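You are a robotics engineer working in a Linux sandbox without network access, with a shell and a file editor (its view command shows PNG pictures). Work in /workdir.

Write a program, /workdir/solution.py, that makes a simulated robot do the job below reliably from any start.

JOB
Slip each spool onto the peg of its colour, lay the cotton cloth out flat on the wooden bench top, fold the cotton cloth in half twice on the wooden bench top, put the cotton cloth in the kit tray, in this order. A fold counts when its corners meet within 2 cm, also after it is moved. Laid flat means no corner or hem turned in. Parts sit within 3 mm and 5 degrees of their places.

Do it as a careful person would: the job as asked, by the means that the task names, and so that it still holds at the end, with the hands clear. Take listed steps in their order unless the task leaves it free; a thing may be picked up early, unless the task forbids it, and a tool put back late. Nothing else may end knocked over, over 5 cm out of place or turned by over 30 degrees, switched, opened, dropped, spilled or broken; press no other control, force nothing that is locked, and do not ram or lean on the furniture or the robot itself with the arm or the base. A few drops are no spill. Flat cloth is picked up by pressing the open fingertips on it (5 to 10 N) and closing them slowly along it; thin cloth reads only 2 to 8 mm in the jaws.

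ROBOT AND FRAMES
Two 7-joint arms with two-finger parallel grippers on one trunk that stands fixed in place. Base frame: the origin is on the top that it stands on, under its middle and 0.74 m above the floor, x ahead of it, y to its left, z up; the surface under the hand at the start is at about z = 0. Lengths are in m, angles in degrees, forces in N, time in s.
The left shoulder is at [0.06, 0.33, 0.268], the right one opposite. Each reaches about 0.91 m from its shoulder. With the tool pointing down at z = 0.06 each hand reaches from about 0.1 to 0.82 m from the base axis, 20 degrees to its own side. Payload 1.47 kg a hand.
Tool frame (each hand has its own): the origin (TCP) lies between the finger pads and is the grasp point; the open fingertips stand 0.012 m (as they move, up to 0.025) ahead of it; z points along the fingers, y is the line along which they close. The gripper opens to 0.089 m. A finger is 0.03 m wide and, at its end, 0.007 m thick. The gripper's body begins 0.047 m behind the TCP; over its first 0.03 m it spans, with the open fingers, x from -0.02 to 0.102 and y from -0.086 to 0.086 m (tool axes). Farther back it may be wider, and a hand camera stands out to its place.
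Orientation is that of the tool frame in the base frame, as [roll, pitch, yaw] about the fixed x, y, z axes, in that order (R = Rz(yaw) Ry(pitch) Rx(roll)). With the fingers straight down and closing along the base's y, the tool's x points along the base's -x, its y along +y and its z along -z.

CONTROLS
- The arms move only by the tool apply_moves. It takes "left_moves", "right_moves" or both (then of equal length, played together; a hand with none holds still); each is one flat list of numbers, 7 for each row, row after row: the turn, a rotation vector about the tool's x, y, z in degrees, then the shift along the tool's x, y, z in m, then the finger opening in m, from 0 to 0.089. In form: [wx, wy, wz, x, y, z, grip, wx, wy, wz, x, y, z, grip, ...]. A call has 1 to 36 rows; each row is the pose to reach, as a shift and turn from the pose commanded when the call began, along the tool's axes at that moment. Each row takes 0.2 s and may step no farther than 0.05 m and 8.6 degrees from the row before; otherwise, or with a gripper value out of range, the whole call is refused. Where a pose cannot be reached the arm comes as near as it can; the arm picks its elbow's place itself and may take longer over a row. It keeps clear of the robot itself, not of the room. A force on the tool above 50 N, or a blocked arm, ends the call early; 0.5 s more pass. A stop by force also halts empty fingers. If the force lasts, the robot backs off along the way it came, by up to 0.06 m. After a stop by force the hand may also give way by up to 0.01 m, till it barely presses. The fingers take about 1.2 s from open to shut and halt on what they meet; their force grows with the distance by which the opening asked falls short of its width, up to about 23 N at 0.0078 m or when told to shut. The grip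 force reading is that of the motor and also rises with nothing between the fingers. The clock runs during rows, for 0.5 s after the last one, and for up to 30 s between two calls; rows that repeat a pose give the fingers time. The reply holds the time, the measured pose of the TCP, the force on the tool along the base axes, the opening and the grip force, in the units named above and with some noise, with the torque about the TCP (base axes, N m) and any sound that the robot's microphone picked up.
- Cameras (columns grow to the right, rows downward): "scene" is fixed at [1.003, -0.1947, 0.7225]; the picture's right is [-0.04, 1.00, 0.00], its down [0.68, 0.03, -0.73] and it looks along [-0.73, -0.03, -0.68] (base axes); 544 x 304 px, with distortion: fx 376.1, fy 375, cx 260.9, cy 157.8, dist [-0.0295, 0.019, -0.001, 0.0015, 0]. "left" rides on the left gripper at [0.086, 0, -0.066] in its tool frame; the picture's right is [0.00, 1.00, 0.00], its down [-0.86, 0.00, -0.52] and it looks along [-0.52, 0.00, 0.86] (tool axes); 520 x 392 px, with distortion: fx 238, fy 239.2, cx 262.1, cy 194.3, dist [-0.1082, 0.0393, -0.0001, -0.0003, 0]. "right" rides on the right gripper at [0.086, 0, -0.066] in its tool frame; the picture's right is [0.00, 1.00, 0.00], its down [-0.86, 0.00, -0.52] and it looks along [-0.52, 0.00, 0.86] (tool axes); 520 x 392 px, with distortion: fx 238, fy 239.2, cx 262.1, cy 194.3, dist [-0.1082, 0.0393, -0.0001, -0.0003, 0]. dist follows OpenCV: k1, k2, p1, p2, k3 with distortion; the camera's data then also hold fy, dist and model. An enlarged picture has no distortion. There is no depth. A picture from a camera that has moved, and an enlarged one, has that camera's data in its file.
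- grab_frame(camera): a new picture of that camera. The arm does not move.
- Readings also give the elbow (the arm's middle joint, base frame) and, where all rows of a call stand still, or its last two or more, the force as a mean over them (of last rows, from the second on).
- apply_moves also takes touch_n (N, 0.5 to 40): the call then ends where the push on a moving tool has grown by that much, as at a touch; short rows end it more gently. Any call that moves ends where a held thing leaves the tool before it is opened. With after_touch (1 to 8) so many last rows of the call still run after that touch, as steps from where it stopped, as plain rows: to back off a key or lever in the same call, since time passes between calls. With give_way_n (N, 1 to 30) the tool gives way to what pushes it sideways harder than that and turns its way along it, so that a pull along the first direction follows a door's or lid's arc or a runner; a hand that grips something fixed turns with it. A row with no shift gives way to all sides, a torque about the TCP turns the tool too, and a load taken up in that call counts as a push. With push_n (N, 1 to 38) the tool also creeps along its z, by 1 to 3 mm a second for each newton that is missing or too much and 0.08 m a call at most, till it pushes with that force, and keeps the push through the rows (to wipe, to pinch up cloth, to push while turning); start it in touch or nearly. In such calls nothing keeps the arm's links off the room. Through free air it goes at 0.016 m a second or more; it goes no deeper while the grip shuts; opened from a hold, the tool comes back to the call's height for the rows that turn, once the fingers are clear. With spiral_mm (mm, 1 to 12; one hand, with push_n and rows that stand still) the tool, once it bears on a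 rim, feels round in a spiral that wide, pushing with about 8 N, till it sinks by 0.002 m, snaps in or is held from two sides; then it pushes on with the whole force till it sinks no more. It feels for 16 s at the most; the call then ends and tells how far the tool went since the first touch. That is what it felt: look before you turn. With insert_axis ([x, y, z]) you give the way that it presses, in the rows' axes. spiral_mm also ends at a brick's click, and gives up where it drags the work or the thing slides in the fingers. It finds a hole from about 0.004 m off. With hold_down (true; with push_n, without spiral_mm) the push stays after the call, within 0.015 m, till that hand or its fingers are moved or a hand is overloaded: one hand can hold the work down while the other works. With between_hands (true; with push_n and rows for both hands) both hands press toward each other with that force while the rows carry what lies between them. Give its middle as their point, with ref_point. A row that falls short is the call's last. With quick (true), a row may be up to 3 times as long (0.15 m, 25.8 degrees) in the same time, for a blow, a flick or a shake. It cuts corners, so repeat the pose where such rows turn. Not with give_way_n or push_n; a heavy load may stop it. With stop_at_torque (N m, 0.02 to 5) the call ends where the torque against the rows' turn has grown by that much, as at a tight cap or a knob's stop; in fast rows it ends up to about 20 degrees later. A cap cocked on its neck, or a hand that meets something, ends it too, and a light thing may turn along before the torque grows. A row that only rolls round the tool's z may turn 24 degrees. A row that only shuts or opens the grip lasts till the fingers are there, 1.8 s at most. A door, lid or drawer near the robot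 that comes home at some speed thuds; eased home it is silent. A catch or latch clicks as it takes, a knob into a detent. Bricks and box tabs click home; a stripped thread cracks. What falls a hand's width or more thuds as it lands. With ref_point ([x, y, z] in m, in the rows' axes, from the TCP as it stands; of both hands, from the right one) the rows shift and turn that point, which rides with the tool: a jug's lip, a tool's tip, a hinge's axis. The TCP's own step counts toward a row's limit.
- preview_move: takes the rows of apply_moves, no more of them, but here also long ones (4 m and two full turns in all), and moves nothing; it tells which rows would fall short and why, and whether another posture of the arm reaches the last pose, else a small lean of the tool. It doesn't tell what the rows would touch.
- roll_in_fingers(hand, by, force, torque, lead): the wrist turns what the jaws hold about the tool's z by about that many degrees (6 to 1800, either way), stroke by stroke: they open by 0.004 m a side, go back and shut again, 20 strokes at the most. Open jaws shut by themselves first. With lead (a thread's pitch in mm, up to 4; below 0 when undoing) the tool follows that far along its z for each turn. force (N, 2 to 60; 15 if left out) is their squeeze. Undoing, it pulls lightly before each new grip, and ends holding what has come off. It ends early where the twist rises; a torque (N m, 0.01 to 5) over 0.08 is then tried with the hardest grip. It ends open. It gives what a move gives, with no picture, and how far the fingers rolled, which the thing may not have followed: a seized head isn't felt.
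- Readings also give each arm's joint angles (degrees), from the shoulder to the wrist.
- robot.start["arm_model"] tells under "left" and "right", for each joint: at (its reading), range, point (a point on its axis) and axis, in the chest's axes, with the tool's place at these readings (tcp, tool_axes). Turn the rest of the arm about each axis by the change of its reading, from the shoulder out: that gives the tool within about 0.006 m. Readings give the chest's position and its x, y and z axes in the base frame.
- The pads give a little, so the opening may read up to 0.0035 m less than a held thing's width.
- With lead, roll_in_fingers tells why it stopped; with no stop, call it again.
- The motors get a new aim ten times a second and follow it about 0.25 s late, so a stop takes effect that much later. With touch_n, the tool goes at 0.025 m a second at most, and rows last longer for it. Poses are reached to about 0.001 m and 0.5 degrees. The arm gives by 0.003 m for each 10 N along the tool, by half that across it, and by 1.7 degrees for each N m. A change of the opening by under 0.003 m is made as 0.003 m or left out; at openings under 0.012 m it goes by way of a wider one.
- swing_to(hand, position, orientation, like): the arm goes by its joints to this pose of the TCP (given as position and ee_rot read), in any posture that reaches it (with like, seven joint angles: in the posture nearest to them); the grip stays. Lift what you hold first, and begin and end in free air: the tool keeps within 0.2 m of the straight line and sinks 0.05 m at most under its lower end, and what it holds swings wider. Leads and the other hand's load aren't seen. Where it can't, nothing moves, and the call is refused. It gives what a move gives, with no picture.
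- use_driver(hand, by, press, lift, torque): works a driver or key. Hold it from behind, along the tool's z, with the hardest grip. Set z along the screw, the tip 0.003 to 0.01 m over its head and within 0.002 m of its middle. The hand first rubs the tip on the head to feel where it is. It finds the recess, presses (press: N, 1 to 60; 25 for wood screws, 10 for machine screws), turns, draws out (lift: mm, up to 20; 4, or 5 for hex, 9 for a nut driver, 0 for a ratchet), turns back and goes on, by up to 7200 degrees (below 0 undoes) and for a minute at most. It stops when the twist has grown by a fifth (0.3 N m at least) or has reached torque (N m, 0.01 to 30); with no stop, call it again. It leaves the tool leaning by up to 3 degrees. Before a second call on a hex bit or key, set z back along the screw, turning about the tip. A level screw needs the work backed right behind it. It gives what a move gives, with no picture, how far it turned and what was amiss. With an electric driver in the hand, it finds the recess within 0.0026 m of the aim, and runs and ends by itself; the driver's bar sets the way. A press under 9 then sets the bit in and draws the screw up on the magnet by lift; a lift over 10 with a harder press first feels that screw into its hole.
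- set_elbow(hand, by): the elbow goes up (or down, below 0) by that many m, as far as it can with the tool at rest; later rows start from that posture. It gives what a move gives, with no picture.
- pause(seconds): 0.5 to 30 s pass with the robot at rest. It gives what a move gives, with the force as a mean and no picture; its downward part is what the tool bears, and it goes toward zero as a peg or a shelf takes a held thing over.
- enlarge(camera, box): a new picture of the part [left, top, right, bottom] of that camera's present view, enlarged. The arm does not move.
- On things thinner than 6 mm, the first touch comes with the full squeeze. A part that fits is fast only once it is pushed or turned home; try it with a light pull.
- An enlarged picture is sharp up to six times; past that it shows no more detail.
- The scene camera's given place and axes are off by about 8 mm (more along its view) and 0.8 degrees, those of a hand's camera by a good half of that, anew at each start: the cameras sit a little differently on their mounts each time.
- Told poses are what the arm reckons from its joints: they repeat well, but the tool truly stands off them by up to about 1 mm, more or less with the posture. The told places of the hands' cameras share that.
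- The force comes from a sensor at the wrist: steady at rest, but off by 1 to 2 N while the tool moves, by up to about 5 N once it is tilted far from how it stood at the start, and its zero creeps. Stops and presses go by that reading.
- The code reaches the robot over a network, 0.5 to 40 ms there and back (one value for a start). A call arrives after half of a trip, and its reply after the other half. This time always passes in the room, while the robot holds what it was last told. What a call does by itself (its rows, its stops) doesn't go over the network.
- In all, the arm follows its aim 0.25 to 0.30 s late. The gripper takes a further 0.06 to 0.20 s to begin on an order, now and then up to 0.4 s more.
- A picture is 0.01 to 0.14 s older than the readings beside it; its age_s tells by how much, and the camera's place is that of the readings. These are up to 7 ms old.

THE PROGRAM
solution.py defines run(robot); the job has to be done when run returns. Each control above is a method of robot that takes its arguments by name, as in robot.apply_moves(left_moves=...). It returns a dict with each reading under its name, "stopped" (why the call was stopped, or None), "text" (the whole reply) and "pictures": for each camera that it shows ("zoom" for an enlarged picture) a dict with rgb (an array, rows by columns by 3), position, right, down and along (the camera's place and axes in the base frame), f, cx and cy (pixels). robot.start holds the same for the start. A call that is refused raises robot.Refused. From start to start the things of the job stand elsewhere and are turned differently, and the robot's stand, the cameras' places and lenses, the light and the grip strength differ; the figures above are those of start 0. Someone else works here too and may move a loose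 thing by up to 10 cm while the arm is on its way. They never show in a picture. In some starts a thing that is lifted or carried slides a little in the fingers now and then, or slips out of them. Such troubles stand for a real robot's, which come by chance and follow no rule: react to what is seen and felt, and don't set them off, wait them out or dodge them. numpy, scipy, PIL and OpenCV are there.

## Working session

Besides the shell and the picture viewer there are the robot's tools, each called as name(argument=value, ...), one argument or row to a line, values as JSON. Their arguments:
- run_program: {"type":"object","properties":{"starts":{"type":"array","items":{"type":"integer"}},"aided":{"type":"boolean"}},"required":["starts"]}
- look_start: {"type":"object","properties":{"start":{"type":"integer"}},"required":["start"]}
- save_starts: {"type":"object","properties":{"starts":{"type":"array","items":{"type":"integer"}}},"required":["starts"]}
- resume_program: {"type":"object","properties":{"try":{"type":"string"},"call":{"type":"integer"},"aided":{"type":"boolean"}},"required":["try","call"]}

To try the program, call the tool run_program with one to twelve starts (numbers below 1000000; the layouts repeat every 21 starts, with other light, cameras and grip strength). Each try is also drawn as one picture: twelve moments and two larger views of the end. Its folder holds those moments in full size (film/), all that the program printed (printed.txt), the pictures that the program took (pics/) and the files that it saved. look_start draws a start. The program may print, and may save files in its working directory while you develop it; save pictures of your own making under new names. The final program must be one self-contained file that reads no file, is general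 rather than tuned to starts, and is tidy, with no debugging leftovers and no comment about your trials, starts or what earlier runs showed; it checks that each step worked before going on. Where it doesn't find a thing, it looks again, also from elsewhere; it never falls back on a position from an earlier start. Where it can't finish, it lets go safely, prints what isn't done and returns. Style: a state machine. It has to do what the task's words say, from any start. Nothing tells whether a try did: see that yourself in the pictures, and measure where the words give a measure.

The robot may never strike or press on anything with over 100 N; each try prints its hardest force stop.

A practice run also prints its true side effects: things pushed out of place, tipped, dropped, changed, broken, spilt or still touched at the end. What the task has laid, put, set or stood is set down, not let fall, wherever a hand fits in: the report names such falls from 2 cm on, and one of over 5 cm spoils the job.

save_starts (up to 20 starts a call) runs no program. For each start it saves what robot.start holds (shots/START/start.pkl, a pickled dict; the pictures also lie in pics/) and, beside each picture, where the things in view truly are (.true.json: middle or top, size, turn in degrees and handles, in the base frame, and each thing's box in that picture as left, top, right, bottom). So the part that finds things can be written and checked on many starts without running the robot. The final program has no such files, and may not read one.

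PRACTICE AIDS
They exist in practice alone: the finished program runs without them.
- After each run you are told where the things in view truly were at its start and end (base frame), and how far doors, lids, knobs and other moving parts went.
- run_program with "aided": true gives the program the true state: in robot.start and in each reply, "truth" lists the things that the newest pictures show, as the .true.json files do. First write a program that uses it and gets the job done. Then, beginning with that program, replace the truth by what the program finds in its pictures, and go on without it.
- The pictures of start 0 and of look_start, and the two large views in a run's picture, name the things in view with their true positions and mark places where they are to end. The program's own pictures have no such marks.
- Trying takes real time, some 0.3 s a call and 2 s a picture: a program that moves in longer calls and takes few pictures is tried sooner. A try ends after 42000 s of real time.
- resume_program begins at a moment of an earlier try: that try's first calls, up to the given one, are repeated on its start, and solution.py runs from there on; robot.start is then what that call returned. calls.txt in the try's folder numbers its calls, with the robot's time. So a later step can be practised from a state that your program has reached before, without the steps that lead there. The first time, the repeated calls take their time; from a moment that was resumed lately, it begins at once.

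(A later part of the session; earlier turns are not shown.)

View /workdir/dev/v.png

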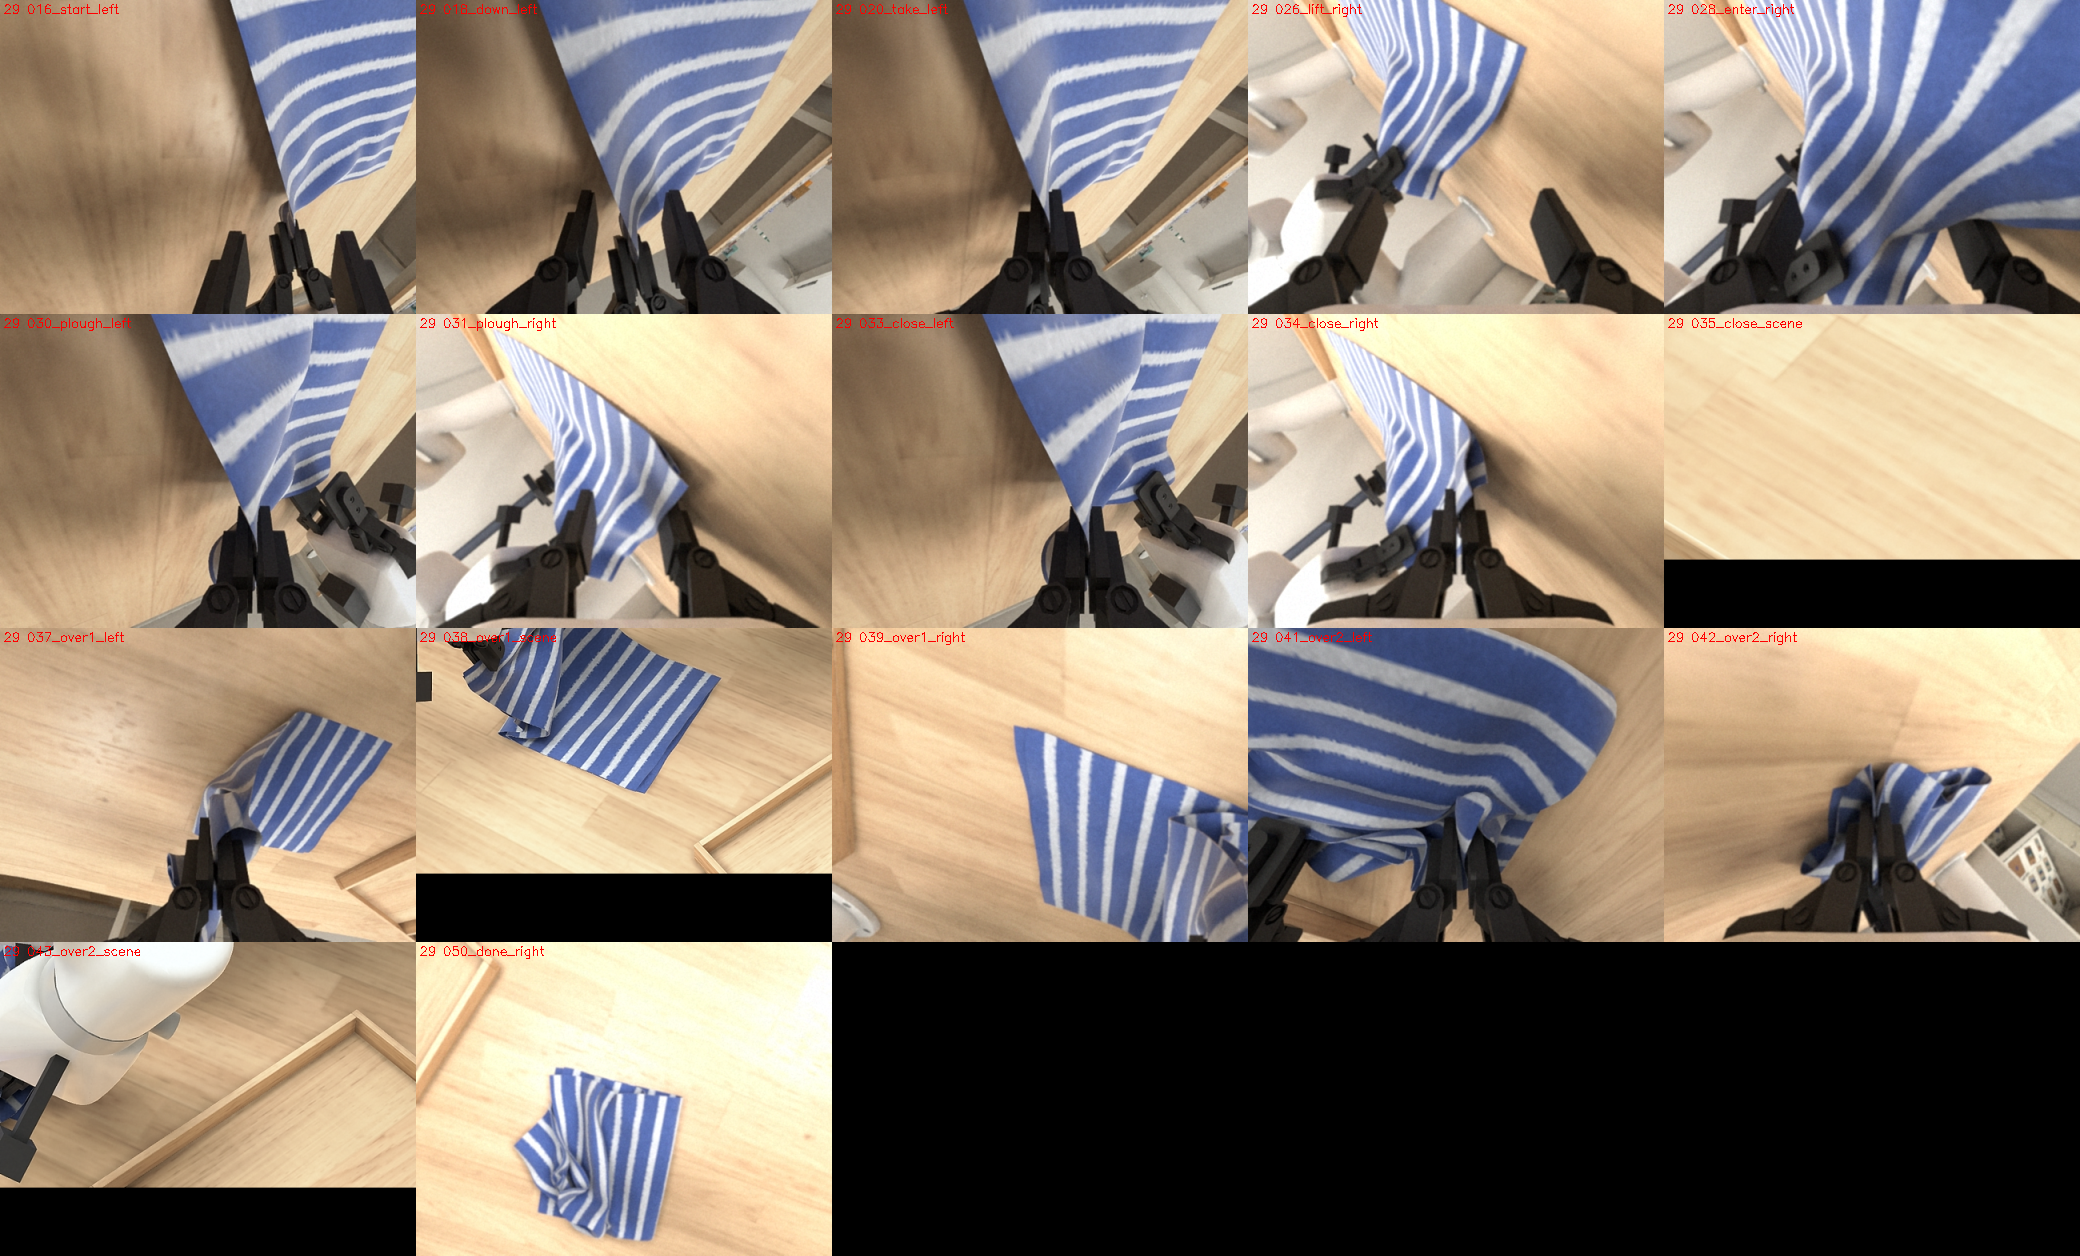

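```bash
cd /workdir; cat dev/e24.py; wc -l src/*.py
```

```text
def attitude(rot):
    lean = unit(rot[:2, 2]) * np.degrees(np.arccos(np.clip(-rot[2, 2], -1, 1)))
    return dict(yaw=bearing((DOWN @ tool_axes(0, *lean).T @ rot @ DOWN)[:, 0]), lean=lean)
class Strip:
    WIDTH, OWN, NEXT, DEEP, SIDE = 0.178, 0.006, 0.046, 0.022, 0.026
    def __init__(self, end, heading, lam=28, out=16, skew=8, splay=26, rlam=14):
        self.end, self.heading, self.s = np.array(end), heading, towards(heading); self.a = -perp(self.s)
        self.lam, self.out, self.skew, self.splay, self.rlam = lam, out, skew, splay, rlam
        self.corner = self.at(0, self.WIDTH - 0.015); self.far = (self.at(SIZE, 0), self.at(SIZE, self.WIDTH))
    def at(self, u, v): return self.end + u * self.s + v * self.a
    def hinge(self, spot, z, turned=0.0, leaning=1.0, grip=0.0, **more):
        spin = Rotation.from_rotvec([0, 0, self.heading + 180 + self.skew + turned * (178 - self.skew)], degrees=True)
        lean = Rotation.from_rotvec([*(-leaning * self.lam * perp(self.a)), 0], degrees=True) * Rotation.from_rotvec([*(leaning * self.out * perp(self.s)), 0], degrees=True)
        return dict(tip=[*spot, z], grip=grip, **attitude((lean * spin).as_matrix() @ DOWN), **more)
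    def blade(self, spot, z, grip, tilt=50, beta=0, **more):
        rot = (Rotation.from_rotvec([*(beta * self.s), 0], degrees=True) * Rotation.from_rotvec([*(tilt * self.a), 0], degrees=True)).as_matrix() @ tool_axes(bearing(-self.a), *(-14 * self.a))
        low = -np.sign(rot[2, 1]) * rot[:, 1] * grip / 2
        return dict(tip=[*(spot - low[:2]), z], grip=grip, **attitude(rot), **more)
    def handover(self):
        offer = {'right': dict(tip=[*self.at(self.OWN + 0.006, 0.03), 0.022], yaw=self.heading, lean=self.splay * self.s + self.rlam * self.a, step=0.015)}
        take = self.hinge(self.at(self.NEXT + 0.006, 0.034), 0.012, grip=0.04, step=0.015)
        back = -tool_axes(take['yaw'], *take['lean'])[:, 2]
        give = {'right': [dict(grip=0.028, rows=3), dict(by=[*(-0.035 * self.s), 0.025], rows=2), dict(by=[*(-0.04 * self.s), 0.06])]}
        return offer, {'left': dict(take, by=0.07 * back + [*(0.01 * self.s), 0])}, {'left': take}, {'left': [dict(rows=2), dict(grip=0.0)]}, give
    def ready(self):
        return {'right': self.blade(self.at(-0.06, 0.075), 0.03, OPEN, beta=12)}, {'left': self.hinge(self.at(self.NEXT + 0.02, 0.04), 0.068, step=0.015)}
    def trace(self):
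        root = self.at(0.02, 0.04); e = unit(self.corner - root); entry = self.corner - 0.095 * e
        goal = self.corner - self.SIDE * self.a + self.DEEP * self.s
        enter = {'right': [self.blade(entry - 0.03 * self.s, 0.002, OPEN, beta=12, step=0.02), self.blade(entry + self.DEEP * self.s, 0.002, OPEN, beta=12, step=0.012)]}
        plough = dict(right=self.blade(goal, 0.003, 0.04, beta=8, step=0.007), left=self.hinge(self.at(self.NEXT + 0.014, 0.034), 0.055))
        return enter, plough, {'right': [dict(rows=2), dict(grip=0.0)]}
    def over(self, shares):
        left = self.at(self.NEXT + 0.008, 0.028), self.far[0] - (self.NEXT + 0.002) * self.s + 0.022 * self.a
        right = self.corner - self.SIDE * self.a + (self.DEEP + 0.012) * self.s, self.far[1] - (self.DEEP + 0.002) * self.s - self.SIDE * self.a
        ways = []
        for k in shares:
            z = np.interp(k, [0, 0.375, 0.5, 0.625, 1], [0.035, 0.115, 0.125, 0.115, 0.008])
            ways.append(dict(left=self.hinge(left[0] + k * (left[1] - left[0]), np.interp(k, [0, 0.4, 0.6, 1], [0.045, 0.1, 0.095, 0.008]), np.clip((k - 0.1) / 0.8, 0, 1), max(1 - 2 * k, 1e-4), step=0.02),
                             right=self.blade(right[0] + k * (right[1] - right[0]), z, 0.0, 50 - 80 * k + 1e-3, step=0.02)))
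        return in_turn(*ways)
    def off(self):
        return dict(left=[dict(grip=0.02, rows=2), dict(by=[*(-0.035 * self.a), 0.008], rows=3), dict(z=0.06), dict(z=0.11, ease=True)],
                    right=[dict(grip=0.018), dict(by=[*(0.035 * self.s), 0.012]), dict(z=0.11, lean=-14 * self.a), dict(by=[*(0.03 * self.a - 0.04 * self.s), 0.05])])
    def rest(self):
        return (*self.trace(), self.over(np.linspace(0, 1, 9)), self.off())
def corner_near(view, place, half=0.09):
    if type(Dev.job.rig.robot).__name__ == 'Fake': return place
    c = min(Cloth(view, place, half).corners(), key=lambda c: dist(c.place, place) - 0.03 * c.clean)
    log('CORNER', mm(place), '->', mm(c.place), round(c.clean, 2), round(bearing(c.inward)), round(bearing(c.onward)))
    return c.place
def fold1(job, corners, q, heading, sign=-1):
    rig, fingers, F = job.rig, job.fingers, job.folding
    s = towards(heading); a = sign * perp(s); lead = bearing(-a)
    middles = (corners + np.roll(corners, 1, axis=0)) / 2
    right, left = sorted(max((middles[::2], middles[1::2]), key=lambda e: abs(e[0][1] - e[1][1])), key=lambda e: e[1])
    across, middle, span = unit(left - right), (left + right) / 2 - 0.004 * unit(left - right), dist(left, right) - 2 * Strip.OWN - 0.008
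    hd = bearing(across); end = q + 0.1735 * s + 0.02 * a
    for ways in fingers.stances({h: fingers.grips(h, middle + SIDE[h] * across * span / 2, hd + 90, 0.045) for h in HANDS}):
        if abs(wrap(ways['right']['yaw'] - hd)) > 60: continue
        yaws = {h: ways[h]['yaw'] - hd for h in HANDS}
        carry, lay = F.lay_path(middle, hd, span - 0.003, yaws, end, lead, F.FIRST, 0)
        off = {'left': [dict(grip=0.02), dict(by=[*(-0.035 * a), 0.008], rows=3), dict(z=0.12, ease=True)]}
        if rig.reach(fingers.hover(ways), fingers.descent(ways), carry, lay, off): break
    else: raise Trouble('no fold 1')
    fingers.pinch(ways, {h: -0.004 * SIDE[h] * across for h in HANDS})
    rig.go(carry); rig.go(lay); rig.move(off)
def run(robot):
    pkl = '/workdir/runs/027_start29/k136_inspect0_right.pkl'; fake = type(robot).__name__ == 'Fake'
    if fake:
        d = pickle.load(open(pkl, 'rb')); robot.r.update(d['r']); robot.start.update(d['r'])
    job = resumed(robot, pkl); rig = job.rig; eyes = job.place.eyes
    q, heading = np.array([0.34, -0.30]), 110
    def pic(name, hands, heights=(0, 0.07)): snap(name, {h: rig.position(h)[:2] for h in HANDS}, 0.08, hands, heights=heights)
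    try:
        fold1(job, np.array([[193, 121], [191, -233], [548, -240], [546, 110]]) / 1000, q, heading)
        for skew, out, splay in itertools.product((0, 8, 16), (16, 22), (26, 32)):
            S = Strip(q, heading, skew=skew, out=out, splay=splay); offer, start, *rest = S.handover(); st = rig.can(offer)
            if st and rig.can(*rest, state={**st, 'left': rig.stance(start)['left']} if rig.stance(start) else st): break
            log('NO', skew, out, splay, Dev.why)
        log('PLAN', skew, out, splay)
        rig.go(offer)
        if not rig.reach(start, *rest): raise Trouble('no hand-over')
        pic('start', ['left']); rig.go(rest[0]); pic('down', ['left']); rig.move(rest[1]); pic('take', ['left']); rig.move(rest[2])
        ready, lift = S.ready()
        if not rig.reach(ready, lift, *S.rest()):
            st = rig.stance(ready); log('ready', bool(st))
            for k, g in enumerate((lift, *S.rest())):
                st = rig.can(g, state=st); log(k, Dev.why if not st else {h: st[h][1].round().tolist() for h in HANDS})
                if not st: break
            raise Trouble('no tracing')
        rig.go(lift); Dev.tag = 'lift'
        S.corner = corner_near(eyes.close('right', S.at(0.02, 0.13), 0.1), S.corner); show('lift')
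        enter, plough, close = S.trace()
        rig.go(enter); pic('enter', ['right']); rig.go(plough); pic('plough', HANDS); rig.move(close); pic('close', HANDS); scene('close', rig.position('right')[:2], 0.1)
        rig.go(S.over(np.linspace(0, 0.5, 5))); pic('over1', ['left'], (0.03, 0.14)); scene('over1', rig.position('right')[:2], 0.2, 0.1)
        view = eyes.close('right', S.at(SIZE - 0.03, 0.09), 0.13); show('far')
        S.far = [corner_near(view, p) for p in S.far]
        rig.go(S.over(np.linspace(0.625, 1, 4))); pic('over2', HANDS); scene('over2', rig.position('right')[:2], 0.15)
        rig.move(S.off())
        Dev.tag = 'done'; job.place.cloth_at = S.at(0.265, 0.09)
        if not fake: job.place.see_cloth(0.17, heading); show('done')
    except Trouble as e:
        log('TROUBLE', e, [f'{x.name}:{x.lineno}' for x in traceback.extract_tb(e.__traceback__)[1:]], Dev.why)
  420 src/a_arms.py
  218 src/b_sight.py
  110 src/c_kit.py
  140 src/d_outline.py
  130 src/e_bench.py
   96 src/f_spools.py
  251 src/g_cloth.py
  220 src/h_folds.py
  109 src/i_job.py
 1694 total
```

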